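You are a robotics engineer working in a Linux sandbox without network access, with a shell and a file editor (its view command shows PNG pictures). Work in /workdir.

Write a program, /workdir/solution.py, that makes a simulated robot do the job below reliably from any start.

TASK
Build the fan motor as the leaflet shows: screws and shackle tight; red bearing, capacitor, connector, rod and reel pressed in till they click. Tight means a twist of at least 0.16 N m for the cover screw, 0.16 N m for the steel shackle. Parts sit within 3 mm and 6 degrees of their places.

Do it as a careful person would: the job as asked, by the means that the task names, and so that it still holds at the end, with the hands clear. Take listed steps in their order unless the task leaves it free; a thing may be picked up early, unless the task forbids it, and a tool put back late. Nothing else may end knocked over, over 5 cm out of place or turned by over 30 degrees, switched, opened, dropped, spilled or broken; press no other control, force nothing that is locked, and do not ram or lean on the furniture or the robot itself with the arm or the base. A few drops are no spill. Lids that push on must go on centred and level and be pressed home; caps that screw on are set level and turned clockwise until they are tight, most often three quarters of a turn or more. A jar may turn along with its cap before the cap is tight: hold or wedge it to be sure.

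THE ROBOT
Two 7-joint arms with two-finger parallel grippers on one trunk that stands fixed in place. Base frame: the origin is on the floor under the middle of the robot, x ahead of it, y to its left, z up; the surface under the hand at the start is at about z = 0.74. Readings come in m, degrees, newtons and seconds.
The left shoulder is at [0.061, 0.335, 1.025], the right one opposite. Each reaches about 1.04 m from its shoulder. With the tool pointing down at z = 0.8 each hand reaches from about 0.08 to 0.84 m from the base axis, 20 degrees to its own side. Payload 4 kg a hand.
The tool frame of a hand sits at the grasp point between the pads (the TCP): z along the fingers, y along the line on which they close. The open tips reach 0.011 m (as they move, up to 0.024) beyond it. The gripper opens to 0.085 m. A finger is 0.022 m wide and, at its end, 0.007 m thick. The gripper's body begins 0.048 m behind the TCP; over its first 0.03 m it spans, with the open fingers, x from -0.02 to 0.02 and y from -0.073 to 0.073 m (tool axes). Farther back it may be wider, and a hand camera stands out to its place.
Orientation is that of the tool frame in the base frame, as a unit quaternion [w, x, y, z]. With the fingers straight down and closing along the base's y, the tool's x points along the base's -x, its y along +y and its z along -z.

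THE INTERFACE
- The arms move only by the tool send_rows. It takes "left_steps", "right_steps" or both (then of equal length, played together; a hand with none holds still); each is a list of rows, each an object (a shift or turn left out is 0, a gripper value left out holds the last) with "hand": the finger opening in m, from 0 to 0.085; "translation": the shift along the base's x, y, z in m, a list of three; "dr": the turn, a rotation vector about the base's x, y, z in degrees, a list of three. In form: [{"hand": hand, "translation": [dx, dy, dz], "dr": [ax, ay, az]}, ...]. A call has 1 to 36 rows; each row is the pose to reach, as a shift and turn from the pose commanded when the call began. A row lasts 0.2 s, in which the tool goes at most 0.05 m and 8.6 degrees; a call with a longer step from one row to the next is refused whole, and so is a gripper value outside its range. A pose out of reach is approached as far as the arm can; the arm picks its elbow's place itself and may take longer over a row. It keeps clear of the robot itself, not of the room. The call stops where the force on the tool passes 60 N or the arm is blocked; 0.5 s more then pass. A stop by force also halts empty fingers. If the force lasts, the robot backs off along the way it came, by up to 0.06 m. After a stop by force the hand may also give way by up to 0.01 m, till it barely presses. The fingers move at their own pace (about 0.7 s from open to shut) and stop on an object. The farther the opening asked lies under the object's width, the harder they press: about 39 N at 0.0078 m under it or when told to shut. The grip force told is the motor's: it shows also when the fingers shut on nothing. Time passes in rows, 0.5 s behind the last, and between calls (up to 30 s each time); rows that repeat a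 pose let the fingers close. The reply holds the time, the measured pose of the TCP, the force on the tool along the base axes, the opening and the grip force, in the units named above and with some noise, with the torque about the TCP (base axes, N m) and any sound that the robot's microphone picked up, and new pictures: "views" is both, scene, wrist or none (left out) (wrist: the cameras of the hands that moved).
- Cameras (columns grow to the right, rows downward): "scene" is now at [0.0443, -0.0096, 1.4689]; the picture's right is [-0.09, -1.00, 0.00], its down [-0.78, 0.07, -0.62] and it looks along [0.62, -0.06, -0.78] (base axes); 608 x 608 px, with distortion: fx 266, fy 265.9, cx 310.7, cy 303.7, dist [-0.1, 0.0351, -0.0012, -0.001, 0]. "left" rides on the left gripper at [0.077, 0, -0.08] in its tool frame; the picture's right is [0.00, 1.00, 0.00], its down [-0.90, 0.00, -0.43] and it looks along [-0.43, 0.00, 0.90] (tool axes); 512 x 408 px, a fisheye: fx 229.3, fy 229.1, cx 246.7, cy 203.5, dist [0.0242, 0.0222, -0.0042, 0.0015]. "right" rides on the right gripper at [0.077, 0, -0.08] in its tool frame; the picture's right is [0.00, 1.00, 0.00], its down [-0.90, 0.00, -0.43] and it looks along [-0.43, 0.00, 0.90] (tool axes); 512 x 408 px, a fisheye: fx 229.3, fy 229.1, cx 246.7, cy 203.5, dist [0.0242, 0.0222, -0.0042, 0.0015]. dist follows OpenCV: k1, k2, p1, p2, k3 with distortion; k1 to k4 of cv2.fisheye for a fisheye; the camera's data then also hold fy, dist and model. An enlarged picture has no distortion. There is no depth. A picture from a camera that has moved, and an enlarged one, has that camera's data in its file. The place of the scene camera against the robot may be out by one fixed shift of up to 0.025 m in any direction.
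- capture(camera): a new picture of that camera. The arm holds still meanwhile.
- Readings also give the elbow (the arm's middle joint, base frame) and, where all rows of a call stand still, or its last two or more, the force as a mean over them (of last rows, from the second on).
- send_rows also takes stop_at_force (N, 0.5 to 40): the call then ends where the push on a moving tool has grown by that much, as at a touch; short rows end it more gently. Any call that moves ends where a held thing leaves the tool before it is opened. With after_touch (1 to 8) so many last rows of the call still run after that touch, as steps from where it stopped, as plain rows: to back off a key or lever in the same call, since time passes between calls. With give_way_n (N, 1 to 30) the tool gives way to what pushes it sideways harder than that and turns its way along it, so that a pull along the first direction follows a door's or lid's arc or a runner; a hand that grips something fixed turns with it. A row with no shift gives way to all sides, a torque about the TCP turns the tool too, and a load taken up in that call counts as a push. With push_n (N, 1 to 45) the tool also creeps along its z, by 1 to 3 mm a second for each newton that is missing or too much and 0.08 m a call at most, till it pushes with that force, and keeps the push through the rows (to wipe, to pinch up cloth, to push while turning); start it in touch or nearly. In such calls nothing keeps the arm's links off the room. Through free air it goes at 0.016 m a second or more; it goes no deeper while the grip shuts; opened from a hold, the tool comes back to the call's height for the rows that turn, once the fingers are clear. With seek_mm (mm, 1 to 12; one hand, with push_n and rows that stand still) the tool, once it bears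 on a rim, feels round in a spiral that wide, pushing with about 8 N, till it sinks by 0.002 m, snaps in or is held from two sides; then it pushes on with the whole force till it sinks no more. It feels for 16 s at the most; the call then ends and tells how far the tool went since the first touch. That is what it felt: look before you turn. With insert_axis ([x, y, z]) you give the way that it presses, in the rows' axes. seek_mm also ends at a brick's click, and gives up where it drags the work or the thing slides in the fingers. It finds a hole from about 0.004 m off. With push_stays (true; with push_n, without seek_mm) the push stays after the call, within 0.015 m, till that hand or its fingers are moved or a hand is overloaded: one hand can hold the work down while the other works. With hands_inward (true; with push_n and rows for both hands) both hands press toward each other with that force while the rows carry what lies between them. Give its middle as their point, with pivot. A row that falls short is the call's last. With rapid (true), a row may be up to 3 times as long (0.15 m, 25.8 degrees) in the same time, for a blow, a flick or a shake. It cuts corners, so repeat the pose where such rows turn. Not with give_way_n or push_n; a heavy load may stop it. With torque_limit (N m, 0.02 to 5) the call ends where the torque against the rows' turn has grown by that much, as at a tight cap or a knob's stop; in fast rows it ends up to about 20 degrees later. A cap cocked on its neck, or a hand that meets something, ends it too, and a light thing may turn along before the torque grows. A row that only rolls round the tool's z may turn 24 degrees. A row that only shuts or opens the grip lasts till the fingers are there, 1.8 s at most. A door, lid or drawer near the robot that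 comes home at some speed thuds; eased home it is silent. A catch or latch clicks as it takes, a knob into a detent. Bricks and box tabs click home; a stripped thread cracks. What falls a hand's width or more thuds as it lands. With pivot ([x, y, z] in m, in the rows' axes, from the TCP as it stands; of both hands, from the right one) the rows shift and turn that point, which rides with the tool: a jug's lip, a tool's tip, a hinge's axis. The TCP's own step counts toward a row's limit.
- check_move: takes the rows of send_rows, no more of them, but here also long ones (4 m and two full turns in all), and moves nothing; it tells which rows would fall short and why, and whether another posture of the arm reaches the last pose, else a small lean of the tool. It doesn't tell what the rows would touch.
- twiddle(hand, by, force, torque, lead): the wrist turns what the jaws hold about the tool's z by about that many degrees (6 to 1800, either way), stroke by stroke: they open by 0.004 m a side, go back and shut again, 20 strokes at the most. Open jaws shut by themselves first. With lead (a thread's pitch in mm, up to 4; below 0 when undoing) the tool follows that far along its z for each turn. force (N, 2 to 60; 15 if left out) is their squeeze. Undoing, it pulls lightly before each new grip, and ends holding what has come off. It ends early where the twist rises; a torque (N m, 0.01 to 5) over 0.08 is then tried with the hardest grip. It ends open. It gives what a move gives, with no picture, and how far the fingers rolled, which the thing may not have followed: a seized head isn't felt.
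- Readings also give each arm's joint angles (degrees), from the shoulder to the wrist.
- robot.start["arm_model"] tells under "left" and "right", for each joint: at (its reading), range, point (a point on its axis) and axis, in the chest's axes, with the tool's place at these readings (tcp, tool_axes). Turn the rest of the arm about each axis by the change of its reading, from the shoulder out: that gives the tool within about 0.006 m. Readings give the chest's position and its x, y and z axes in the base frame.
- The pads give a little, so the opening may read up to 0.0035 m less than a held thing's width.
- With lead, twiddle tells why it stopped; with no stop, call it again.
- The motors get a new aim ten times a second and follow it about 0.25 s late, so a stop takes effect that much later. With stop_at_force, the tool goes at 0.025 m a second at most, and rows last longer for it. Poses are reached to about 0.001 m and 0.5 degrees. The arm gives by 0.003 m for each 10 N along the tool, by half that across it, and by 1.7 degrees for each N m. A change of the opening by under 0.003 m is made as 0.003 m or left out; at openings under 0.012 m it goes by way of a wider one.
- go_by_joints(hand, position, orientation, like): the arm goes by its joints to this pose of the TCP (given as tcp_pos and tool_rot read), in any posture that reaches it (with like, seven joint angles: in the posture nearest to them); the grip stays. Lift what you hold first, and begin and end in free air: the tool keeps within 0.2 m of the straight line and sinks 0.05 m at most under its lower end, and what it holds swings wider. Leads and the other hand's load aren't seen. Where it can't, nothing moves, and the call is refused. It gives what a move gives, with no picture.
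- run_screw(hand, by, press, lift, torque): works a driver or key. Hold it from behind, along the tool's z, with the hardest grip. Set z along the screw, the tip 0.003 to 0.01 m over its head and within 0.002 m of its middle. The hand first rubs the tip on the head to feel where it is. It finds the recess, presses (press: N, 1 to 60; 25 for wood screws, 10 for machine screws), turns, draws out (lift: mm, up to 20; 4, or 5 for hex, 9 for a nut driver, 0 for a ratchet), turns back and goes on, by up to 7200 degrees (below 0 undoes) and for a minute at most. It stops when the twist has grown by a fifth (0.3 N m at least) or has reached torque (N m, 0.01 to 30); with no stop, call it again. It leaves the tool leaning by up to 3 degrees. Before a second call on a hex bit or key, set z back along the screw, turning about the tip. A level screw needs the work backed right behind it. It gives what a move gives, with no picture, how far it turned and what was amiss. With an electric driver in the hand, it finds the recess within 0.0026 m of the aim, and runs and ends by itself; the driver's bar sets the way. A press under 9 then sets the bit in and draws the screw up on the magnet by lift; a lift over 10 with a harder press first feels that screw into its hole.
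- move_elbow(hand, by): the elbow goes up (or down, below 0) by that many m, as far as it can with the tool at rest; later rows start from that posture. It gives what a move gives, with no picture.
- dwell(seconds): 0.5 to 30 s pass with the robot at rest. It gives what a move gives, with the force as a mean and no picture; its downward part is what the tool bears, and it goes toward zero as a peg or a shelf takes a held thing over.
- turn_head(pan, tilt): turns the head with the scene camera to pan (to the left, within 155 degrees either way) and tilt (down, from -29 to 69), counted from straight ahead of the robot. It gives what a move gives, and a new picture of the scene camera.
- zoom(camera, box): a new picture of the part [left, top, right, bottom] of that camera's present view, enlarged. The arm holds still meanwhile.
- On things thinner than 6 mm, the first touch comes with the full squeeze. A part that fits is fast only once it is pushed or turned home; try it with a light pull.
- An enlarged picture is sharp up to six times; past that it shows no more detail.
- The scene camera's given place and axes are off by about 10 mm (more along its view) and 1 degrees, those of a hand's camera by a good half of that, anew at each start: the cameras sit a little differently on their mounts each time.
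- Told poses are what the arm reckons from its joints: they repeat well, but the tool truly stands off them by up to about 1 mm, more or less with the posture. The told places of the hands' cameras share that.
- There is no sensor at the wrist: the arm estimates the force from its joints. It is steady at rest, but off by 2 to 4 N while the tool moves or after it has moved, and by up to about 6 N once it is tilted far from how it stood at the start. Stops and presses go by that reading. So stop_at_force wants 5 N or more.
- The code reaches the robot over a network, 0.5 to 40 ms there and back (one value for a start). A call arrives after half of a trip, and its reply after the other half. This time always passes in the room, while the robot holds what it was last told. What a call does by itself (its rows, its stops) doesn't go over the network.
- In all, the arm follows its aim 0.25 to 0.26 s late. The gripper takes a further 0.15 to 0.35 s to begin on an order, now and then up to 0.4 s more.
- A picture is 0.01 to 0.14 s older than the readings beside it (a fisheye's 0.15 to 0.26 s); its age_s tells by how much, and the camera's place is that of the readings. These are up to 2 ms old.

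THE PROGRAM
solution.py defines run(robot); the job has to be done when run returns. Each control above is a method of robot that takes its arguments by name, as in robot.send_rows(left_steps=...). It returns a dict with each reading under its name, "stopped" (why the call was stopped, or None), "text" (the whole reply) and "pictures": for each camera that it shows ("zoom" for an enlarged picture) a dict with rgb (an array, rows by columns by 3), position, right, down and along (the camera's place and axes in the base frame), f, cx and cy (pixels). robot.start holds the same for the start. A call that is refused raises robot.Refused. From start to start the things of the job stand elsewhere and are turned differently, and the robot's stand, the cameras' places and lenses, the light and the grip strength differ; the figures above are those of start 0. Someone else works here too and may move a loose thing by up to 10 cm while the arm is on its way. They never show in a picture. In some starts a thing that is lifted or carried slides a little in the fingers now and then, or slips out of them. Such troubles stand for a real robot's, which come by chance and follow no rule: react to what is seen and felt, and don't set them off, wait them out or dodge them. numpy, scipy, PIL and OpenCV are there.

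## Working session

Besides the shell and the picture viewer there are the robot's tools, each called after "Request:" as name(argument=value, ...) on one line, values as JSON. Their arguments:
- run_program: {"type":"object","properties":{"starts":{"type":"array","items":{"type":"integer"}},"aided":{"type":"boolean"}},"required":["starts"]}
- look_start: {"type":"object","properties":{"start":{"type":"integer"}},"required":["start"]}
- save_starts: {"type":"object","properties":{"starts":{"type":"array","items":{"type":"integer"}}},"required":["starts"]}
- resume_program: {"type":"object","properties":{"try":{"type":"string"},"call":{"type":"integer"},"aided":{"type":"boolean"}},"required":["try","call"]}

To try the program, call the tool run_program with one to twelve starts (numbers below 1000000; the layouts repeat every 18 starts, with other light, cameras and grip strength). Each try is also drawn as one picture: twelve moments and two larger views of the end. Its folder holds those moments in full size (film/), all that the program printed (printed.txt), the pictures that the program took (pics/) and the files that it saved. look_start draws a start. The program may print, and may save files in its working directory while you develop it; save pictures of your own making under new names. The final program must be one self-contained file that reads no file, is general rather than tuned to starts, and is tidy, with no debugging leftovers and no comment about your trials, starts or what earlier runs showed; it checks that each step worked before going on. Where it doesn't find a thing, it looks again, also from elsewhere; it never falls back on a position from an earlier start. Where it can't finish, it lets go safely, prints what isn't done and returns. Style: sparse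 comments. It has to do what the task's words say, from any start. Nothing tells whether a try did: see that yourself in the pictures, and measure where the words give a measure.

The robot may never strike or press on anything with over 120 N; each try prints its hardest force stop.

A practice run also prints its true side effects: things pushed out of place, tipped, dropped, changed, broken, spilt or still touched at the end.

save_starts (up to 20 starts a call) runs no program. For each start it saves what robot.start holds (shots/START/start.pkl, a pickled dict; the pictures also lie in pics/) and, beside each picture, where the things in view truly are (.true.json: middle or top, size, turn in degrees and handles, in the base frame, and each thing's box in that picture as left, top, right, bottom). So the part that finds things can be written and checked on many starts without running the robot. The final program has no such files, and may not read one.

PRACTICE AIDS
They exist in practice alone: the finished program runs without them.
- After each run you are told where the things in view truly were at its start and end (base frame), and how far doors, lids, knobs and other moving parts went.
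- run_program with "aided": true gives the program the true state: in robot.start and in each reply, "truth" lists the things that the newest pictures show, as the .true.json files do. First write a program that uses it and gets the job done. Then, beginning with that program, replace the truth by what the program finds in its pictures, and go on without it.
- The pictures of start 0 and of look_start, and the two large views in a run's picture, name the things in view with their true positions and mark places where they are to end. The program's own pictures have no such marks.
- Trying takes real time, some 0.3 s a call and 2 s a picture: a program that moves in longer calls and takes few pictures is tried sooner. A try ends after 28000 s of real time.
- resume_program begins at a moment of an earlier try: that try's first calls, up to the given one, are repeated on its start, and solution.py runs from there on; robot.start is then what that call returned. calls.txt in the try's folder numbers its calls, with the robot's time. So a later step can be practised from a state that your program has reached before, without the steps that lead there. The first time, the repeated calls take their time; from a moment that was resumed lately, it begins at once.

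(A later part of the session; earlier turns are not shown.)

Request:
run_program(starts=[3,2,7,10,0,4,8,14], aided=true)

```text
start 3: the program ran to its end; ended at 1538 s after 1042 calls; force stops 0; side effects: none; picture: runs/032_start3/film.png
truly, at the start (base frame, m): rotor ring middle [0.404, 0.21, 0.759], turned -90.0 degrees; copper stator middle [0.554, 0.09, 0.802], turned -90.0 degrees; brass spacer middle [0.414, -0.231, 0.756], turned -7.0 degrees; blue bearing middle [0.584, -0.09, 0.757], turned -90.0 degrees; top motor cover middle [0.522, -0.365, 0.769], turned -90.0 degrees; white bracket middle [0.384, 0.06, 0.763], turned -90.0 degrees; brown canopy middle [0.567, 0.315, 0.789], turned 169.0 degrees; red bearing middle [0.584, -0.025, 0.757], turned -90.0 degrees; yellow capacitor middle [0.487, -0.233, 0.76], turned 24.0 degrees; green connector middle [0.299, -0.178, 0.754], turned -180.0 degrees; short down rod middle [0.584, -0.215, 0.821], turned -90.0 degrees; steel shackle middle [0.394, -0.445, 0.777], turned -90.0 degrees; rubber reel middle [0.394, -0.39, 0.769], turned -90.0 degrees; cross screwdriver middle [0.337, -0.365, 0.767], turned -90.0 degrees; lower motor cover middle [0.427, -0.09, 0.766], turned -90.0 degrees; fan job board middle [0.469, -0.09, 0.754], turned -90.0 degrees
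truly, at the end (base frame, m): rotor ring middle [0.432, -0.089, 0.781], turned -107.0 degrees; copper stator middle [0.433, -0.089, 0.805], turned -91.0 degrees; brass spacer middle [0.432, -0.089, 0.796], turned 7.0 degrees; blue bearing middle [0.432, -0.089, 0.805], turned -91.0 degrees; top motor cover middle [0.425, -0.089, 0.798], turned -90.0 degrees; white bracket middle [0.384, 0.06, 0.763], turned -90.0 degrees; brown canopy middle [0.567, 0.316, 0.789], turned 169.0 degrees; red bearing middle [0.432, -0.09, 0.761], turned -90.0 degrees; cover screw middle [0.347, -0.089, 0.786], turned 28.0 degrees; cover screw middle [0.519, -0.491, 0.743], turned -170.0 degrees; yellow capacitor middle [0.487, -0.233, 0.76], turned -175.0 degrees; green connector middle [0.297, -0.178, 0.753], turned 180.0 degrees; short down rod middle [0.584, -0.215, 0.821], turned -90.0 degrees; steel shackle middle [0.394, -0.445, 0.777], turned -90.0 degrees; rubber reel middle [0.394, -0.39, 0.769], turned -90.0 degrees; cross screwdriver middle [0.337, -0.365, 0.767], turned -90.0 degrees
fitting the stator: the left arm stopped: stopped in row 3 (left hand): the held thing left the tool; the commanded pose is now the measured one
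fitting the screw 1: the fingers did not close on the screw 1
fitting the screw 1: the fingers did not close on the screw 1
fitting the screw 2: the screw 2 is no longer where it was
fitting the screw 2: the screw 2 is no longer where it was
fitting the screw 2: the fingers did not close on the screw 2
fitting the screw 2: the right arm stopped: stopped in row 3 (right hand): the held thing left the tool; the commanded pose is now the measured one
fitting the screw 2: no grasp takes the screw 2 to its place
fitting the screw 2: no grasp takes the screw 2 to its place
Giving up: fitting the screw 2 did not succeed. Not fitted: screw 2, screw 3, bracket, connector, capacitor, rod, canopy, shackle, reel. Not tight: screw 1, screw 2, screw 3.

start 2: the program ran to its end; ended at 5184 s after 4089 calls; force stops 0; side effects: none; picture: runs/032_start2/film.png
truly, at the start (base frame, m): rotor ring middle [0.402, 0.412, 0.759], turned -92.0 degrees; copper stator middle [0.554, 0.24, 0.802], turned -90.0 degrees; brass spacer middle [0.581, 0.033, 0.756], turned 170.0 degrees; blue bearing middle [0.516, -0.062, 0.757], turned -59.0 degrees; top motor cover middle [0.522, -0.215, 0.769], turned -90.0 degrees; white bracket middle [0.384, 0.21, 0.763], turned -90.0 degrees; brown canopy middle [0.571, 0.406, 0.791], turned 26.0 degrees; red bearing middle [0.584, 0.125, 0.757], turned -90.0 degrees; cover screw middle [0.316, 0.048, 0.756], turned 126.0 degrees; cover screw middle [0.418, -0.174, 0.756], turned 77.0 degrees; cover screw middle [0.496, -0.323, 0.756], turned -144.0 degrees; yellow capacitor middle [0.659, -0.025, 0.753], turned 4.0 degrees; green connector middle [0.386, -0.092, 0.758], turned 78.0 degrees; short down rod middle [0.584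, -0.065, 0.821], turned -90.0 degrees; steel shackle middle [0.394, -0.295, 0.777], turned -90.0 degrees; rubber reel middle [0.394, -0.24, 0.769], turned -90.0 degrees
truly, at the end (base frame, m): rotor ring middle [0.434, 0.06, 0.781], turned -89.0 degrees; copper stator middle [0.435, 0.059, 0.805], turned -94.0 degrees; brass spacer middle [0.434, 0.059, 0.796], turned 176.0 degrees; blue bearing middle [0.435, 0.06, 0.805], turned -60.0 degrees; top motor cover middle [0.427, 0.06, 0.798], turned -90.0 degrees; white bracket middle [0.384, 0.21, 0.763], turned -90.0 degrees; brown canopy middle [0.571, 0.406, 0.791], turned 26.0 degrees; red bearing middle [0.434, 0.059, 0.761], turned -90.0 degrees; cover screw middle [0.316, 0.047, 0.755], turned 174.0 degrees; cover screw middle [0.418, -0.173, 0.755], turned 125.0 degrees; cover screw middle [0.497, -0.323, 0.755], turned -95.0 degrees; yellow capacitor middle [0.659, -0.025, 0.753], turned 4.0 degrees; green connector middle [0.386, -0.092, 0.758], turned 101.0 degrees; short down rod middle [0.584, -0.065, 0.821], turned -90.0 degrees; steel shackle middle [0.394, -0.295, 0.777], turned -90.0 degrees; rubber reel middle [0.394, -0.24, 0.769], turned -90.0 degrees
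fitting the spacer: the fingers did not close on the spacer
fitting the screw 1: the screw 1 is nowhere to be seen
fitting the screw 1: the screw 1 is nowhere to be seen
fitting the screw 1: the screw 1 is nowhere to be seen
fitting the screw 1: the screw 1 is nowhere to be seen
fitting the screw 1: the screw 1 is nowhere to be seen
fitting the screw 1: the screw 1 is nowhere to be seen
fitting the screw 1: the screw 1 is nowhere to be seen
fitting the screw 1: the screw 1 is nowhere to be seen
fitting the screw 1: the screw 1 is nowhere to be seen
fitting the screw 1: the screw 1 is nowhere to be seen
fitting the screw 1: the screw 1 is nowhere to be seen
fitting the screw 1: the screw 1 is nowhere to be seen
fitting the screw 1: the screw 1 is nowhere to be seen
fitting the screw 1: the screw 1 is nowhere to be seen
Giving up: fitting the screw 1 did not succeed. Not fitted: screw 1, screw 2, screw 3, bracket, connector, capacitor, rod, canopy, shackle, reel. Not tight: screw 1, screw 2, screw 3.

start 7: the program ran to its end; ended at 3334 s after 2850 calls; force stops 0; side effects: none; picture: runs/032_start7/film.png
truly, at the start (base frame, m): rotor ring middle [0.392, 0.387, 0.759], turned -5.0 degrees; copper stator middle [0.573, 0.193, 0.802], turned 167.0 degrees; brass spacer middle [0.422, -0.148, 0.756], turned -164.0 degrees; blue bearing middle [0.531, -0.133, 0.757], turned 17.0 degrees; top motor cover middle [0.522, -0.265, 0.769], turned -90.0 degrees; white bracket middle [0.384, 0.16, 0.763], turned -90.0 degrees; brown canopy middle [0.564, 0.335, 0.791], turned -90.0 degrees; red bearing middle [0.584, 0.075, 0.757], turned -90.0 degrees; cover screw middle [0.296, -0.36, 0.743], turned 157.0 degrees; cover screw middle [0.394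, -0.2, 0.76], turned -90.0 degrees; cover screw middle [0.394, -0.235, 0.76], turned -90.0 degrees; yellow capacitor middle [0.38, -0.127, 0.76], turned 25.0 degrees; green connector middle [0.297, -0.08, 0.753], turned 163.0 degrees; short down rod middle [0.584, -0.115, 0.821], turned -90.0 degrees; steel shackle middle [0.394, -0.345, 0.777], turned -90.0 degrees; rubber reel middle [0.394, -0.29, 0.769], turned -90.0 degrees
truly, at the end (base frame, m): rotor ring middle [0.435, 0.011, 0.781], turned -7.0 degrees; copper stator middle [0.435, 0.01, 0.805], turned 168.0 degrees; brass spacer middle [0.435, 0.01, 0.796], turned -142.0 degrees; blue bearing middle [0.434, 0.011, 0.805], turned 15.0 degrees; top motor cover middle [0.522, -0.265, 0.769], turned -90.0 degrees; white bracket middle [0.384, 0.16, 0.763], turned -90.0 degrees; brown canopy middle [0.564, 0.335, 0.791], turned -90.0 degrees; red bearing middle [0.434, 0.01, 0.761], turned -90.0 degrees; cover screw middle [0.296, -0.36, 0.743], turned 157.0 degrees; cover screw middle [0.394, -0.2, 0.76], turned -90.0 degrees; cover screw middle [0.394, -0.235, 0.76], turned -90.0 degrees; yellow capacitor middle [0.38, -0.127, 0.76], turned -158.0 degrees; green connector middle [0.297, -0.08, 0.753], turned 164.0 degrees; short down rod middle [0.584, -0.115, 0.821], turned -90.0 degrees; steel shackle middle [0.394, -0.345, 0.777], turned -90.0 degrees; rubber reel middle [0.394, -0.29, 0.769], turned -90.0 degrees
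fitting the blue bearing: the blue bearing is nowhere to be seen
fitting the blue bearing: the blue bearing is nowhere to be seen
fitting the blue bearing: the blue bearing is nowhere to be seen
fitting the blue bearing: the blue bearing is nowhere to be seen
fitting the blue bearing: the blue bearing is nowhere to be seen
fitting the blue bearing: the blue bearing is nowhere to be seen
fitting the blue bearing: the blue bearing is nowhere to be seen
fitting the blue bearing: the blue bearing is nowhere to be seen
fitting the blue bearing: the blue bearing is nowhere to be seen
fitting the blue bearing: the blue bearing is nowhere to be seen
fitting the blue bearing: the blue bearing is nowhere to be seen
fitting the blue bearing: the blue bearing is nowhere to be seen
fitting the blue bearing: the blue bearing is nowhere to be seen
Giving up: fitting the blue bearing did not succeed. Not fitted: blue bearing, cover, screw 1, screw 2, screw 3, bracket, connector, capacitor, rod, canopy, shackle, reel. Not tight: screw 1, screw 2, screw 3.

start 10: the program ran to its end; ended at 1387 s after 967 calls; force stops 0; side effects: none; picture: runs/032_start10/film.png
truly, at the start (base frame, m): rotor ring middle [0.47, 0.417, 0.759], turned -179.0 degrees; copper stator middle [0.604, 0.24, 0.802], turned -90.0 degrees; brass spacer middle [0.634, 0.005, 0.756], turned -90.0 degrees; blue bearing middle [0.634, 0.083, 0.757], turned -27.0 degrees; top motor cover middle [0.572, -0.215, 0.769], turned -90.0 degrees; white bracket middle [0.477, 0.265, 0.762], turned -7.0 degrees; brown canopy middle [0.613, 0.429, 0.791], turned 178.0 degrees; red bearing middle [0.634, 0.142, 0.757], turned -44.0 degrees; cover screw middle [0.388, -0.064, 0.756], turned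 127.0 degrees; cover screw middle [0.444, -0.15, 0.76], turned -90.0 degrees; cover screw middle [0.444, -0.185, 0.76], turned -90.0 degrees; yellow capacitor middle [0.552, -0.098, 0.76], turned 24.0 degrees; green connector middle [0.456, -0.072, 0.758], turned -38.0 degrees; short down rod middle [0.634, -0.065, 0.821], turned -90.0 degrees; steel shackle middle [0.444, -0.295, 0.777], turned -90.0 degrees; rubber reel middle [0.444, -0.24, 0.769], turned -90.0 degrees
truly, at the end (base frame, m): rotor ring middle [0.485, 0.061, 0.781], turned 177.0 degrees; copper stator middle [0.485, 0.062, 0.805], turned -96.0 degrees; brass spacer middle [0.485, 0.062, 0.796], turned -96.0 degrees; blue bearing middle [0.485, 0.062, 0.805], turned -34.0 degrees; top motor cover middle [0.478, 0.063, 0.798], turned -94.0 degrees; white bracket middle [0.477, 0.265, 0.762], turned -7.0 degrees; brown canopy middle [0.613, 0.429, 0.791], turned 178.0 degrees; red bearing middle [0.485, 0.061, 0.761], turned -47.0 degrees; cover screw middle [0.533, 0.132, 0.786], turned 73.0 degrees; cover screw middle [0.522, -0.015, 0.781], turned -28.0 degrees; cover screw middle [0.4, 0.067, 0.781], turned 48.0 degrees; yellow capacitor middle [0.552, -0.098, 0.76], turned -174.0 degrees; green connector middle [0.456, -0.072, 0.758], turned -62.0 degrees; short down rod middle [0.634, -0.065, 0.821], turned -90.0 degrees; steel shackle middle [0.443, -0.302, 0.777], turned -81.0 degrees; rubber reel middle [0.444, -0.239, 0.769], turned -92.0 degrees
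fitting the blue bearing: the blue bearing is no longer where it was
fitting the screw 1: the fingers are in the way of the screw 1
tightening the screws: send_rows was refused: row 1 steps farther than a row can; nothing moved
tightening the screws: no grasp takes the driver to its place
tightening the screws: no grasp takes the driver to its place
Giving up: tightening the screws did not succeed. Not fitted: bracket, connector, capacitor, rod, canopy, shackle, reel. Not tight: screw 2, screw 3.

start 0: the program ran to its end; ended at 2577 s after 1788 calls; force stops 0; side effects: none; picture: runs/032_start0/film.png
truly, at the start (base frame, m): rotor ring middle [0.413, 0.305, 0.758], turned 176.0 degrees; copper stator middle [0.554, 0.09, 0.802], turned -90.0 degrees; brass spacer middle [0.501, -0.206, 0.756], turned -141.0 degrees; blue bearing middle [0.6, -0.09, 0.757], turned 28.0 degrees; top motor cover middle [0.522, -0.365, 0.769], turned -90.0 degrees; white bracket middle [0.384, 0.06, 0.763], turned -90.0 degrees; brown canopy middle [0.6, 0.229, 0.791], turned 13.0 degrees; red bearing middle [0.584, -0.025, 0.757], turned -90.0 degrees; cover screw middle [0.525, -0.249, 0.755], turned -123.0 degrees; cover screw middle [0.416, -0.443, 0.755], turned -64.0 degrees; cover screw middle [0.416, -0.5, 0.743], turned 8.0 degrees; yellow capacitor middle [0.55, -0.121, 0.76], turned 25.0 degrees; green connector middle [0.325, -0.217, 0.758], turned 89.0 degrees; short down rod middle [0.584, -0.215, 0.821], turned -90.0 degrees; steel shackle middle [0.47, -0.511, 0.755], turned 175.0 degrees; rubber reel middle [0.394, -0.39, 0.769], turned -90.0 degrees
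truly, at the end (base frame, m): rotor ring middle [0.433, -0.09, 0.781], turned 163.0 degrees; copper stator middle [0.433, -0.089, 0.805], turned -101.0 degrees; brass spacer middle [0.433, -0.09, 0.796], turned -157.0 degrees; blue bearing middle [0.433, -0.09, 0.805], turned 16.0 degrees; top motor cover middle [0.426, -0.088, 0.798], turned -104.0 degrees; white bracket middle [0.385, 0.063, 0.763], turned -95.0 degrees; brown canopy middle [0.6, 0.229, 0.791], turned 12.0 degrees; red bearing middle [0.432, -0.09, 0.761], turned -105.0 degrees; cover screw middle [0.492, -0.029, 0.781], turned 100.0 degrees; cover screw middle [0.455, -0.172, 0.781], turned 20.0 degrees; cover screw middle [0.35, -0.068, 0.785], turned -50.0 degrees; yellow capacitor middle [0.55, -0.121, 0.76], turned 177.0 degrees; green connector middle [0.325, -0.217, 0.758], turned 113.0 degrees; short down rod middle [0.584, -0.215, 0.821], turned -90.0 degrees; steel shackle middle [0.47, -0.511, 0.755], turned 175.0 degrees; rubber reel middle [0.394, -0.39, 0.769], turned -90.0 degrees
fitting the screw 2: send_rows was refused: row 1 steps farther than a row can; nothing moved
fitting the screw 2: the fingers are in the way of the screw 2
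fitting the screw 3: the fingers are in the way of the screw 3
tightening the screws: send_rows was refused: row 1 steps farther than a row can; nothing moved
tightening the screws: send_rows was refused: row 1 steps farther than a row can; nothing moved
tightening the screws: no grasp takes the driver to its place
Giving up: tightening the screws did not succeed. Not fitted: bracket, connector, capacitor, rod, canopy, shackle, reel. Not tight: screw 3.

start 4: the program ran to its end; ended at 1019 s after 737 calls; force stops 0; side effects: none; picture: runs/032_start4/film.png
truly, at the start (base frame, m): rotor ring middle [0.313, 0.253, 0.759], turned 78.0 degrees; copper stator middle [0.504, 0.09, 0.802], turned -90.0 degrees; brass spacer middle [0.602, -0.19, 0.744], turned -54.0 degrees; blue bearing middle [0.496, -0.168, 0.757], turned 15.0 degrees; top motor cover middle [0.472, -0.365, 0.769], turned -90.0 degrees; white bracket middle [0.334, 0.06, 0.763], turned -90.0 degrees; brown canopy middle [0.532, 0.228, 0.791], turned -177.0 degrees; red bearing middle [0.534, -0.025, 0.757], turned -90.0 degrees; cover screw middle [0.252, -0.234, 0.748], turned -175.0 degrees; cover screw middle [0.352, -0.367, 0.755], turned -156.0 degrees; cover screw middle [0.313, -0.498, 0.743], turned -33.0 degrees; yellow capacitor middle [0.491, -0.102, 0.76], turned 32.0 degrees; green connector middle [0.261, -0.155, 0.758], turned 180.0 degrees; short down rod middle [0.534, -0.215, 0.821], turned -90.0 degrees; steel shackle middle [0.344, -0.445, 0.777], turned -90.0 degrees; rubber reel middle [0.418, -0.539, 0.757], turned -178.0 degrees
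truly, at the end (base frame, m): rotor ring middle [0.385, -0.092, 0.781], turned 76.0 degrees; copper stator middle [0.385, -0.091, 0.805], turned -96.0 degrees; brass spacer middle [0.385, -0.092, 0.796], turned -105.0 degrees; blue bearing middle [0.385, -0.092, 0.805], turned 25.0 degrees; top motor cover middle [0.377, -0.09, 0.798], turned -96.0 degrees; white bracket middle [0.334, 0.06, 0.763], turned -90.0 degrees; brown canopy middle [0.532, 0.228, 0.791], turned -177.0 degrees; red bearing middle [0.385, -0.091, 0.761], turned -93.0 degrees; cover screw middle [0.42, -0.169, 0.786], turned -118.0 degrees; cover screw middle [0.434, -0.022, 0.786], turned 78.0 degrees; cover screw middle [0.313, -0.498, 0.743], turned -33.0 degrees; yellow capacitor middle [0.491, -0.102, 0.76], turned -175.0 degrees; green connector middle [0.261, -0.155, 0.758], turned 180.0 degrees; short down rod middle [0.534, -0.215, 0.821], turned -90.0 degrees; steel shackle middle [0.344, -0.445, 0.777], turned -90.0 degrees; rubber reel middle [0.418, -0.539, 0.757], turned -178.0 degrees
fitting the ring: the left arm stopped: stopped in row 4 (left hand): the held thing left the tool; the commanded pose is now the measured one
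fitting the screw 1: the fingers did not close on the screw 1
fitting the screw 2: the fingers did not close on the screw 2
fitting the screw 2: no grasp takes the screw 2 to its place
fitting the screw 2: no grasp takes the screw 2 to its place
fitting the screw 2: no grasp takes the screw 2 to its place
fitting the screw 2: no grasp takes the screw 2 to its place
fitting the screw 2: no grasp takes the screw 2 to its place
fitting the screw 2: no grasp takes the screw 2 to its place
fitting the screw 2: no grasp takes the screw 2 to its place
fitting the screw 2: no grasp takes the screw 2 to its place
fitting the screw 2: no grasp takes the screw 2 to its place
fitting the screw 2: no grasp takes the screw 2 to its place
fitting the screw 2: no grasp takes the screw 2 to its place
Giving up: fitting the screw 2 did not succeed. Not fitted: screw 2, screw 3, bracket, connector, capacitor, rod, canopy, shackle, reel. Not tight: screw 1, screw 2, screw 3.

start 8: the program ran to its end; ended at 3897 s after 2757 calls; force stops 0; side effects: none; picture: runs/032_start8/film.png
truly, at the start (base frame, m): rotor ring middle [0.527, 0.268, 0.759], turned 1.0 degrees; copper stator middle [0.704, 0.14, 0.802], turned -90.0 degrees; brass spacer middle [0.451, -0.085, 0.75], turned -119.0 degrees; blue bearing middle [0.705, -0.099, 0.757], turned 87.0 degrees; top motor cover middle [0.672, -0.315, 0.769], turned -90.0 degrees; white bracket middle [0.534, 0.11, 0.763], turned -90.0 degrees; brown canopy middle [0.714, 0.285, 0.791], turned -90.0 degrees; red bearing middle [0.609, 0.15, 0.757], turned -24.0 degrees; yellow capacitor middle [0.778, -0.111, 0.76], turned 11.0 degrees; green connector middle [0.463, -0.178, 0.758], turned 114.0 degrees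; short down rod middle [0.734, -0.165, 0.821], turned -90.0 degrees; steel shackle middle [0.54, -0.427, 0.766], turned -103.0 degrees; rubber reel middle [0.544, -0.34, 0.769], turned -90.0 degrees; cross screwdriver middle [0.487, -0.315, 0.767], turned -90.0 degrees; lower motor cover middle [0.577, -0.04, 0.766], turned -90.0 degrees; fan job board middle [0.619, -0.04, 0.754], turned -90.0 degrees
truly, at the end (base frame, m): rotor ring middle [0.582, -0.04, 0.781], turned -15.0 degrees; copper stator middle [0.582, -0.04, 0.805], turned -80.0 degrees; brass spacer middle [0.582, -0.041, 0.796], turned -94.0 degrees; blue bearing middle [0.582, -0.04, 0.805], turned 92.0 degrees; top motor cover middle [0.575, -0.039, 0.798], turned -90.0 degrees; white bracket middle [0.534, 0.11, 0.763], turned -90.0 degrees; brown canopy middle [0.714, 0.285, 0.791], turned -90.0 degrees; red bearing middle [0.582, -0.04, 0.761], turned -30.0 degrees; cover screw middle [0.79, -0.155, 0.743], turned 21.0 degrees; cover screw middle [0.497, -0.039, 0.786], turned 74.0 degrees; yellow capacitor middle [0.778, -0.111, 0.76], turned 11.0 degrees; green connector middle [0.463, -0.178, 0.758], turned 117.0 degrees; short down rod middle [0.734, -0.165, 0.821], turned -90.0 degrees; steel shackle middle [0.54, -0.427, 0.766], turned -103.0 degrees; rubber reel middle [0.544, -0.34, 0.769], turned -90.0 degrees; cross screwdriver middle [0.487, -0.315, 0.767], turned -90.0 degrees
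truly, parts that move: brown spares box right side turns from 90 (shut) to 0 (open) degrees: 0 at the start, 0 to 0 on the way, 0 at the end
fitting the spacer: no grasp takes the spacer to its place
fitting the screw 1: the right arm stopped: stopped in row 8 (right hand): the held thing left the tool; the commanded pose is now the measured one
fitting the screw 1: the fingers are in the way of the screw 1
fitting the screw 2: the fingers are in the way of the screw 2
fitting the screw 3: no grasp takes the screw 3 to its place
fitting the screw 3: no grasp takes the screw 3 to its place
fitting the screw 3: no grasp takes the screw 3 to its place
fitting the screw 3: no grasp takes the screw 3 to its place
fitting the screw 3: no grasp takes the screw 3 to its place
fitting the screw 3: the screw 3 is nowhere to be seen
fitting the screw 3: the screw 3 is nowhere to be seen
fitting the screw 3: the screw 3 is nowhere to be seen
fitting the screw 3: the screw 3 is nowhere to be seen
fitting the screw 3: the screw 3 is nowhere to be seen
fitting the screw 3: the screw 3 is nowhere to be seen
fitting the screw 3: the screw 3 is nowhere to be seen
fitting the screw 3: the screw 3 is nowhere to be seen
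fitting the screw 3: the screw 3 is nowhere to be seen
Giving up: fitting the screw 3 did not succeed. Not fitted: screw 3, bracket, connector, capacitor, rod, canopy, shackle, reel. Not tight: screw 1, screw 2, screw 3.

start 14: the program ran to its end; ended at 667 s after 490 calls; force stops 0; side effects: none; picture: runs/032_start14/film.png
truly, at the start (base frame, m): rotor ring middle [0.446, 0.395, 0.759], turned 81.0 degrees; copper stator middle [0.604, 0.19, 0.802], turned -90.0 degrees; brass spacer middle [0.678, 0.048, 0.756], turned -42.0 degrees; blue bearing middle [0.351, 0.197, 0.753], turned 81.0 degrees; top motor cover middle [0.572, -0.265, 0.769], turned -90.0 degrees; white bracket middle [0.483, 0.177, 0.762], turned 96.0 degrees; brown canopy middle [0.688, 0.375, 0.787], turned 161.0 degrees; red bearing middle [0.634, 0.075, 0.757], turned -90.0 degrees; yellow capacitor middle [0.593, -0.068, 0.76], turned 29.0 degrees; green connector middle [0.659, -0.021, 0.758], turned -3.0 degrees; short down rod middle [0.634, -0.115, 0.821], turned -90.0 degrees; steel shackle middle [0.443, -0.358, 0.766], turned -7.0 degrees; rubber reel middle [0.444, -0.29, 0.769], turned -90.0 degrees; lower motor cover middle [0.477, 0.01, 0.766], turned -90.0 degrees; cross screwdriver middle [0.387, -0.265, 0.767], turned -90.0 degrees; fan job board middle [0.519, 0.01, 0.754], turned -90.0 degrees
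truly, at the end (base frame, m): rotor ring middle [0.484, 0.01, 0.781], turned 81.0 degrees; copper stator middle [0.485, 0.01, 0.805], turned -90.0 degrees; brass spacer middle [0.485, 0.01, 0.796], turned -23.0 degrees; blue bearing middle [0.485, 0.01, 0.805], turned 87.0 degrees; top motor cover middle [0.477, 0.011, 0.798], turned -90.0 degrees; white bracket middle [0.483, 0.177, 0.762], turned 96.0 degrees; brown canopy middle [0.688, 0.375, 0.787], turned 160.0 degrees; red bearing middle [0.484, 0.01, 0.761], turned -89.0 degrees; cover screw middle [0.639, 0.022, 0.755], turned 51.0 degrees; cover screw middle [0.542, -0.393, 0.748], turned -120.0 degrees; yellow capacitor middle [0.593, -0.068, 0.76], turned -173.0 degrees; green connector middle [0.659, -0.021, 0.758], turned -14.0 degrees; short down rod middle [0.634, -0.115, 0.821], turned -90.0 degrees; steel shackle middle [0.443, -0.358, 0.766], turned -7.0 degrees; rubber reel middle [0.444, -0.29, 0.769], turned -90.0 degrees; cross screwdriver middle [0.387, -0.265, 0.767], turned -90.0 degrees
fitting the screw 2: no grasp takes the screw 2 to its place
fitting the screw 2: no grasp takes the screw 2 to its place
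fitting the screw 2: no grasp takes the screw 2 to its place
fitting the screw 2: no grasp takes the screw 2 to its place
fitting the screw 2: no grasp takes the screw 2 to its place
fitting the screw 2: no grasp takes the screw 2 to its place
fitting the screw 2: no grasp takes the screw 2 to its place
fitting the screw 2: no grasp takes the screw 2 to its place
fitting the screw 2: no grasp takes the screw 2 to its place
fitting the screw 2: no grasp takes the screw 2 to its place
fitting the screw 2: no grasp takes the screw 2 to its place
fitting the screw 2: no grasp takes the screw 2 to its place
fitting the screw 2: no grasp takes the screw 2 to its place
fitting the screw 2: no grasp takes the screw 2 to its place
Giving up: fitting the screw 2 did not succeed. Not fitted: screw 2, screw 3, bracket, connector, capacitor, rod, canopy, shackle, reel. Not tight: screw 1, screw 2, screw 3.
```

```bash
cd /workdir && wc -l src/*.py && ls runs | tail -12 && ls dev
```

```text
   218 src/a_geom.py
   114 src/b_parts.py
   245 src/c_vision.py
   205 src/d_arm.py
   105 src/e_bench.py
   208 src/f_find.py
   238 src/g_plan.py
   215 src/h_look.py
   147 src/i_hands.py
   379 src/j_job.py
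  2074 total
031_start10
031_start2
031_start3
031_start7
032_start0
032_start10
032_start14
032_start2
032_start3
032_start4
032_start7
032_start8
__pycache__
base.py
build.py
collect.py
devlog.py
ed.py
hdr.py
m3.pkl
mont.py
resume.py
show.py
tools.py
truth.py
```

```bash
cd /workdir && cat src/a_geom.py src/b_parts.py
```

```text
"""Builds the fan motor. Lengths are in millimetres and angles in degrees, except in calls to the robot."""
import contextlib
import copy
import functools
import itertools
from collections import Counter, namedtuple

import cv2
import numpy as np
from scipy.spatial import Delaunay
from scipy.spatial.transform import Rotation

X, Y, Z = np.eye(3)


def unit(v):
    v = np.asarray(v, float)
    return v / np.maximum(np.linalg.norm(v, axis=-1, keepdims=True), 1e-9)


def norm(v):
    return float(np.linalg.norm(v))


def turn(axis, degrees):
    return Rotation.from_rotvec(unit(axis) * degrees, degrees=True).as_matrix()


def rotvec(matrix):
    return Rotation.from_matrix(matrix).as_rotvec(degrees=True)


def angle(a, b):
    return float(np.degrees(np.arccos(np.clip(unit(a) @ unit(b), -1, 1))))


def swing(a, b):
    """The shortest turn that takes direction a to direction b."""
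    axis = np.cross(a, b)
    return turn(axis if norm(axis) > 1e-9 else np.cross(a, [0.6, 0.8, 0.1]), angle(a, b))


def flat(v):
    return np.array([v[0], v[1], 0.0])


def bearing_of(v):
    return float(np.degrees(np.arctan2(v[1], v[0])))


def wrap(degrees, period=360):
    return (degrees + period / 2) % period - period / 2


class Pose:
    def __init__(self, p=(0, 0, 0), R=np.eye(3)):
        self.p, self.R = np.array(p, float), np.array(R, float)

    def __matmul__(self, other):
        return Pose(self.R @ other.p + self.p, self.R @ other.R)

    def __call__(self, points):
        return np.asarray(points, float) @ self.R.T + self.p

    def __add__(self, shift):
        return Pose(self.p + shift, self.R)

    def __sub__(self, shift):
        return Pose(self.p - shift, self.R)

    def inv(self):
        return Pose(-self.R.T @ self.p, self.R.T)

    def turned(self, R, about):
        return Pose(about + R @ (self.p - about), R @ self.R)

    def at_height(self, z):
        return Pose((*self.p[:2], z), self.R)

    @property
    def tilt(self):
        return angle(self.R[:, 2], Z)

    @property
    def yaw(self):
        return bearing_of((swing(self.R[:, 2], Z) @ self.R)[:, 0])


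# ---------------------------------------------------------------- solids

# Edges are rows of start, end and the normals of both faces; smooth edges show only as outlines.
Solid = namedtuple("Solid", "triangles edges sharp")


def lathe(profile, sides=24, smooth=()):
    """A solid of revolution about z; the (radius, z) profile runs from below round the outside to the top."""
    profile = np.array(profile, float)
    closed = profile[0, 0] > 0 and profile[-1, 0] > 0 and len(profile) > 2
    a = np.arange(sides + 1) * 2 * np.pi / sides
    spokes = np.c_[np.cos(a), np.sin(a), 0 * a]
    between = unit(spokes[1:] + spokes[:-1])
    rings = [r * spokes / np.cos(np.pi / sides) ** (2 / 3) + z * Z for r, z in profile]
    count = len(profile)
    triangles, edges, sharp, normals = [], [], [], {}
    for i in range(count if closed else count - 1):
        j = (i + 1) % count
        dr, dz = unit(profile[j] - profile[i])
        normals[i] = n = dz * between - dr * Z
        low, high = rings[i], rings[j]
        if profile[i, 0] > 0:
            triangles.append(np.stack([low[:-1], low[1:], high[1:]], 1))
        if profile[j, 0] > 0:
            triangles.append(np.stack([low[:-1], high[1:], high[:-1]], 1))
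        if dz:
            edges.append(np.stack([low[:-1], high[:-1], n, np.roll(n, 1, 0)], 1))
            sharp += [False] * sides
    for i in range(count):
        if profile[i, 0] > 0:
            after, before = normals.get(i), normals.get((i - 1) % count)
            after, before = (before if after is None else after), (after if before is None else before)
            edges.append(np.stack([rings[i][:-1], rings[i][1:], after, before], 1))
            sharp += [i not in smooth] * sides
    return Solid(np.concatenate(triangles), np.concatenate(edges), np.array(sharp))


def prism(polygon, z0, z1):
    """A counter-clockwise polygon drawn out along z."""
    polygon = np.array(polygon, float)
    low, high = (np.c_[polygon, np.full(len(polygon), z)] for z in (z0, z1))
    low2, high2 = np.roll(low, -1, 0), np.roll(high, -1, 0)
    n = unit(np.cross(low2 - low, Z))
    up = np.tile(Z, (len(n), 1))
    cap = [t for t in Delaunay(polygon).simplices
           if cv2.pointPolygonTest(polygon.astype(np.float32), tuple(polygon[t].mean(0)), False) > 0]
    cap = np.array(cap)
    triangles = np.concatenate([np.stack([low, low2, high2], 1), np.stack([low, high2, high], 1),
                                high[cap], low[cap[:, ::-1]]])
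    edges = np.concatenate([np.stack([low, low2, n, -up], 1), np.stack([high, high2, n, up], 1),
                            np.stack([low, high, n, np.roll(n, 1, 0)], 1)])
    return Solid(triangles, edges, np.einsum("ij,ij->i", edges[:, 2], edges[:, 3]) < 0.8)


def box(x0, x1, y0, y1, z0, z1):
    return prism([(x0, y0), (x1, y0), (x1, y1), (x0, y1)], z0, z1)


def spot(x, y, z, radius, sides=12):
    return moved(lathe([(radius, 0.05), (0, 0.05)], sides), Pose((x, y, z)))


def moved(solid, pose):
    edges = np.concatenate([pose(solid.edges[:, :2]), solid.edges[:, 2:] @ pose.R.T], 1)
    return Solid(pose(solid.triangles), edges, solid.sharp)


def squeezed(solid, factors):
    edges = np.concatenate([solid.edges[:, :2] * factors, unit(solid.edges[:, 2:] / factors)], 1)
    return Solid(solid.triangles * factors, edges, solid.sharp)


def split(triangles, times):
    for _ in range(times):
        middles = (triangles + np.roll(triangles, -1, 1)) / 2
        corners = np.stack([triangles, middles, np.roll(middles, 1, 1)], 2).reshape(-1, 3, 3)
        triangles = np.concatenate([corners, middles])
    return triangles


def hidden(points, eye, triangles):
    """Which points lie behind one of the triangles, seen from the eye."""
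    t = (triangles - eye).astype(np.float32)
    n = normals_of(t)
    facing = np.einsum("ij,ij->i", n, t[:, 0]) < -1e-6
    t, n = t[facing], unit(n[facing]).astype(np.float32)
    rays = (points - eye).astype(np.float32)
    behind = rays @ n.T < np.einsum("ij,ij->i", n, t[:, 0]) - 0.12
    for k in range(3):
        behind &= rays @ np.cross(t[:, k], t[:, k - 1]).T >= 0
    return behind.any(1)


def paint(triangles, size):
    """For each pixel, the number of the last flat triangle that covers it, or -1."""
    numbers = np.full((size[1], size[0]), -1, np.int32)
    for i, corners in enumerate(np.clip(np.round(triangles * 16), -1e5, 1e5).astype(np.int32)):
        cv2.fillConvexPoly(numbers, corners, i, cv2.LINE_8, 4)
    return numbers


def normals_of(triangles):
    return np.cross(triangles[:, 1] - triangles[:, 0], triangles[:, 2] - triangles[:, 0])


class Shape:
    def __init__(self, spacing, *solids):
        self.solids = solids
        self.triangles = np.concatenate([s.triangles for s in solids])
        edges, sharp = np.concatenate([s.edges for s in solids]), np.concatenate([s.sharp for s in solids])
        along = edges[:, 1] - edges[:, 0]
        length = np.linalg.norm(along, axis=1)
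        count = np.maximum(1, np.round(length / spacing)).astype(int)
        self.source = which = np.repeat(np.arange(len(edges)), count)
        share = np.concatenate([(np.arange(c) + 0.5) / c for c in count])
        self.points = edges[which, 0] + share[:, None] * along[which]
        self.tangents, self.normals, self.sharp = unit(along)[which], edges[which, 2:], sharp[which]
        self.lengths = (length / count)[which]
        self.corners = np.unique(self.triangles.reshape(-1, 3).round(2), axis=0)
        self.low, self.high = self.corners.min(0), self.corners.max(0)
        areas = np.linalg.norm(normals_of(self.triangles), axis=1)
        self.area, self.middle = areas.sum() / 2, Z * np.average(self.triangles[..., 2].mean(1), weights=areas)
        self.skin = np.vstack([self.corners[::len(self.corners) // 200 + 1], self.points[::len(self.points) // 200 + 1]])
        self.radius = np.linalg.norm(self.corners - self.middle, axis=1).max()

    def outline(self, eye):
        """The indices of the edge points that show from the eye, given in the shape's frame."""
        front = np.einsum("ikj,ij->ik", self.normals, eye - self.points) > 0
        shown = np.flatnonzero(np.where(self.sharp, front.any(1), front[:, 0] != front[:, 1]))
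        return shown[~hidden(self.points[shown], eye, self.triangles)]
# ---------------------------------------------------------------- the parts, with z up and the origin at the foot

EAR_ANGLES = (180, 60, -60)
EAR_RADIUS = 85.0
EARS = [Pose(EAR_RADIUS * turn(Z, a) @ X - 3 * Z) for a in EAR_ANGLES]  # loose screws on the upper cover
UPRIGHT = Pose(R=[[0, 0, 1], [1, 0, 0], [0, 1, 0]])


def ears(z0, z1, hole):
    side = [(77.5, -11.7), (91, -9.45), (92.6, -8.7), (93.6, -7.4), (93.9, -6)]
    ear = prism(side + [(x, -y) for x, y in side[::-1]], z0, z1)
    return [moved(s, Pose(R=turn(Z, a))) for a in EAR_ANGLES for s in (ear, spot(EAR_RADIUS, 0, z1, hole, 24))]


def circle_of(count, radius, phase=0.0):
    return [radius * turn(Z, phase + 360 * i / count)[:2, 0] for i in range(count)]


def race(outer, seal, bore, height):
    return Shape(1.2, lathe([(outer - 0.8, 0), (outer, 1), (outer, height - 1), (outer - 0.8, height),
                             (seal[0], height), (seal[1], height), (bore + 0.8, height), (bore, height - 1),
                             (bore, 0.5)], 32))


def pocket(y, half_x, half_y, z0, z1):
    return [box(-half_x - 1.5, half_x + 1.5, y + s * half_y - 0.75 + 0.75 * s, y + s * half_y + 0.75 + 0.75 * s, z0, z1)
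            for s in (-1, 1)] + [box(s * (half_x + 0.75) - 0.75, s * (half_x + 0.75) + 0.75, y - half_y, y + half_y, z0, z1)
                                 for s in (-1, 1)]


def fork(x0, x1):
    prong = [(3.4, 36), (14.9, 36), (12, 49.7), (5.8, 49.7), (3.4, 45.3)]
    return [moved(s, UPRIGHT) for s in (prism(prong, x0, x1), prism([(-y, z) for y, z in prong[::-1]], x0, x1),
                                        box(-14.9, 14.9, 18.9, 36, x0, x1))]


POCKETS = {"capacitor": -26.0, "connector": 24.0}
DOTS = {"capacitor": (-10, 10), "connector": (-9, 0, 9)}
SHAPES = {
    "base": Shape(3, lathe([(0, 0), (52, 0), (79.2, 18.3), (79.2, 29), (75.7, 29), (74.5, 27.7), (74.5, 21.4),
                            (64.1, 21.5), (50.5, 4), (22, 3), (22.1, 8.8), (17.1, 8.8), (16.3, 3), (0, 3)], 48),
                  *ears(19, 29, 2.8)),
    "red bearing": race(16, (13, 9.2), 6.2, 10),
    "ring": Shape(3, lathe([(74, 0), (74, 11.5), (74, 14), (61.3, 14), (61.3, 11.5), (61.3, 0)], 48)),
    "stator": Shape(2, lathe([(0, 0), (6, 0), (6, 15), (59.6, 15), (59.6, 29.2), (9.5, 29.2), (9.5, 34.4),
                              (7.4, 34.4), (7.4, 92.8), (6, 94.3), (0, 94.3)], 32)),
    "spacer": Shape(1.2, lathe([(11.4, 0), (11.4, 8), (8.5, 8), (7.75, 7), (7.75, 1), (8.5, 0)], 32)),
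    "blue bearing": race(17.5, (14.5, 10.8), 7.75, 11),
    "cover": Shape(3, lathe([(79.2, 0), (79.2, 10.4), (68, 10.4), (53.2, 24.2), (24.1, 24.2), (24.1, 35),
                             (12.15, 35), (12.15, 32), (19, 32), (19, 21), (52, 21), (74.5, 7), (74.5, 0)], 48),
                   *ears(0, 4, 3.25), *[spot(x, y, 24.2, 3.3) for x, y in circle_of(12, 39.6)]),
    "screw": Shape(0.6, lathe([(0, 0), (1.9, 0), (2.4, 0.6), (2.4, 12), (4.5, 12), (4.5, 15), (3.5, 16.1), (0, 16.1)], 16, smooth=(2,))),
    "bracket": Shape(2, lathe([(11.6, 0), (11.6, 6), (42.2, 6), (42.2, 9.3), (11.6, 9.3), (11.6, 18.6), (8.6, 18.6),
                               (7.8, 17.8), (7.8, 0)], 32),
                     *pocket(POCKETS["capacitor"], 18.3, 8.8, 9.3, 13.3),
                     *pocket(POCKETS["connector"], 14.3, 6.8, 9.3, 13.3)),
    "capacitor": Shape(1.5, box(-18, 18, -8.5, 8.5, 0, 26), *[spot(x, 0, 26, 1.8) for x in DOTS["capacitor"]]),
    "connector": Shape(1.2, box(-14, 14, -6.5, 6.5, 0, 18), *[spot(x, 0, 18, 2.2) for x in DOTS["connector"]]),
    "rod": Shape(2, lathe([(0, 0), (13.4, 0), (13.4, 43), (10.25, 43), (10.25, 123.5), (5.8, 123.5), (5.8, 138.5),
                           (0, 138.5)])),
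    "canopy": Shape(2.5, lathe([(51, 0), (48.2, 35.4), (17.9, 57.8), (17.9, 78), (11.5, 78), (10.9, 77), (10.9, 56),
                                (46, 34), (49, 0)], 40)),
    "shackle": Shape(1.5, lathe([(0, 0), (13.9, 0), (13.9, 16)]), box(-14.5, 14.5, -14.9, 14.9, 16, 18.9),
                     *fork(11.5, 14.5), *fork(-14.5, -11.5)),
    "reel": Shape(1.2, lathe([(0, 0), (2.9, 0), (2.9, 7.5), (15, 7.5), (16.7, 9), (16.7, 13), (14, 18), (16.7, 23),
                              (16.7, 27), (15, 28.5), (2.9, 28.5), (2.9, 36), (0, 36)], 32, smooth=(4, 5, 7, 8))),
    "driver": Shape(2, lathe([(0, 0), (0.8, 0), (2.85, 4), (2.95, 15), (2.95, 102.7)], 16, smooth=(1, 2)),
                    squeezed(lathe([(0, 102.7), (9.9, 102.7), (12.9, 105.2), (13.9, 110.7), (12.8, 126.1), (16.2, 145),
                                    (16.9, 166), (17, 188), (16.3, 197), (9.5, 202.5), (0, 204)],
                                   smooth=(1, 2, 3, 5, 6, 8, 9)), (0.91, 1, 1))),
}
SCREWS = ("screw 1", "screw 2", "screw 3")
SHAPES.update(dict.fromkeys(SCREWS, SHAPES["screw"]))

# The board's origin is the middle of its top; the leaflet's is the middle of its foot.
STRIP_HOLES = np.array([(-75, -210 + y, 0.0) for y in (35, 0, -35)])
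SHAPES["board"] = Shape(6, box(-160, 160, -390, 390, -12, 0), box(-84, -66, -257.5, -162.5, 0, 8),
                        box(-87, -63, -289, -284.5, 0, 4.5), box(-87, -63, -315.5, -311, 0, 4.5),
                        moved(lathe([(35, 0), (35, 8.4), (20, 8.4), (20, 0)]), Pose((-85, 150, 0))),
                        moved(lathe([(50, 0), (50, 17), (30, 17), (30, 0)]), Pose((85, 180, 0))))
SHAPES["leaflet"] = Shape(6, moved(box(0, 2, -210, 210, 0, 297), Pose(Z, turn(Y, 27))))
BASE_ON_BOARD = Pose((-35, 0, 0))


def finger_tip(width):
    """How far the tips reach beyond the TCP."""
    return np.sqrt(57.15 ** 2 - (width / 2 - 6.2) ** 2) - 33.3


def hand_boxes(width, play=0):
    """The hand as boxes in the tool's frame, from the pads back; play is how much farther each finger opens."""
    gap, wide, tip = width / 2, width / 2 + play, finger_tip(width)
    finger = [(-11, 11, gap, wide + 6.5, tip - 37.5, tip), (-7.5, 7.5, gap + 6.5, wide + 13.5, tip - 40, tip - 6),
              (-17.5, 17.5, gap + 1, wide + 34, tip - 56, tip - 39), (-19.5, 19.5, gap + 10, 63 + wide / 3, -95, tip - 54)]
    fingers = [(b[0], b[1], *sorted((s * b[2], s * b[3])), b[4], b[5]) for b in finger for s in (1, -1)]
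    return np.array(fingers + [(-15, 15, -30, 30, -100, -48), (-38, 38, -38, 38, -180, -98),
                               (-56, -29, -21, 21, -123, -83), (30, 101, -17, 17, -126, -81),
                               (30, 84, -46, 46, -174, -130), (-46, 46, -46, 46, -340, -180)], float)


def hand_triangles(width):
    return np.concatenate([box(*b).triangles for b in hand_boxes(width)[:9] + [-0.6, 0.6] * 3])


@functools.lru_cache(None)
def hand_points(width, play, thorough=True):
    """Points on the fingers, and more widely spaced ones on the rest of the hand."""
    clouds = []
    for limits, spacing in zip(hand_boxes(width, play).reshape(-1, 3, 2), [3] * 4 + [5] * 2 + [12] * 8):
        counts = np.ceil(np.ptp(limits, axis=1) / spacing).astype(int) + 1 if thorough else np.full(3, 2)
        index = np.indices(counts).reshape(3, -1).T
        index = index[((index == 0) | (index == counts - 1)).any(1)]
        clouds.append((limits[:, 0] + index / (counts - 1) * np.ptp(limits, axis=1)).astype(np.float32))
    return np.vstack(clouds[:6]), np.vstack(clouds[6:])
```

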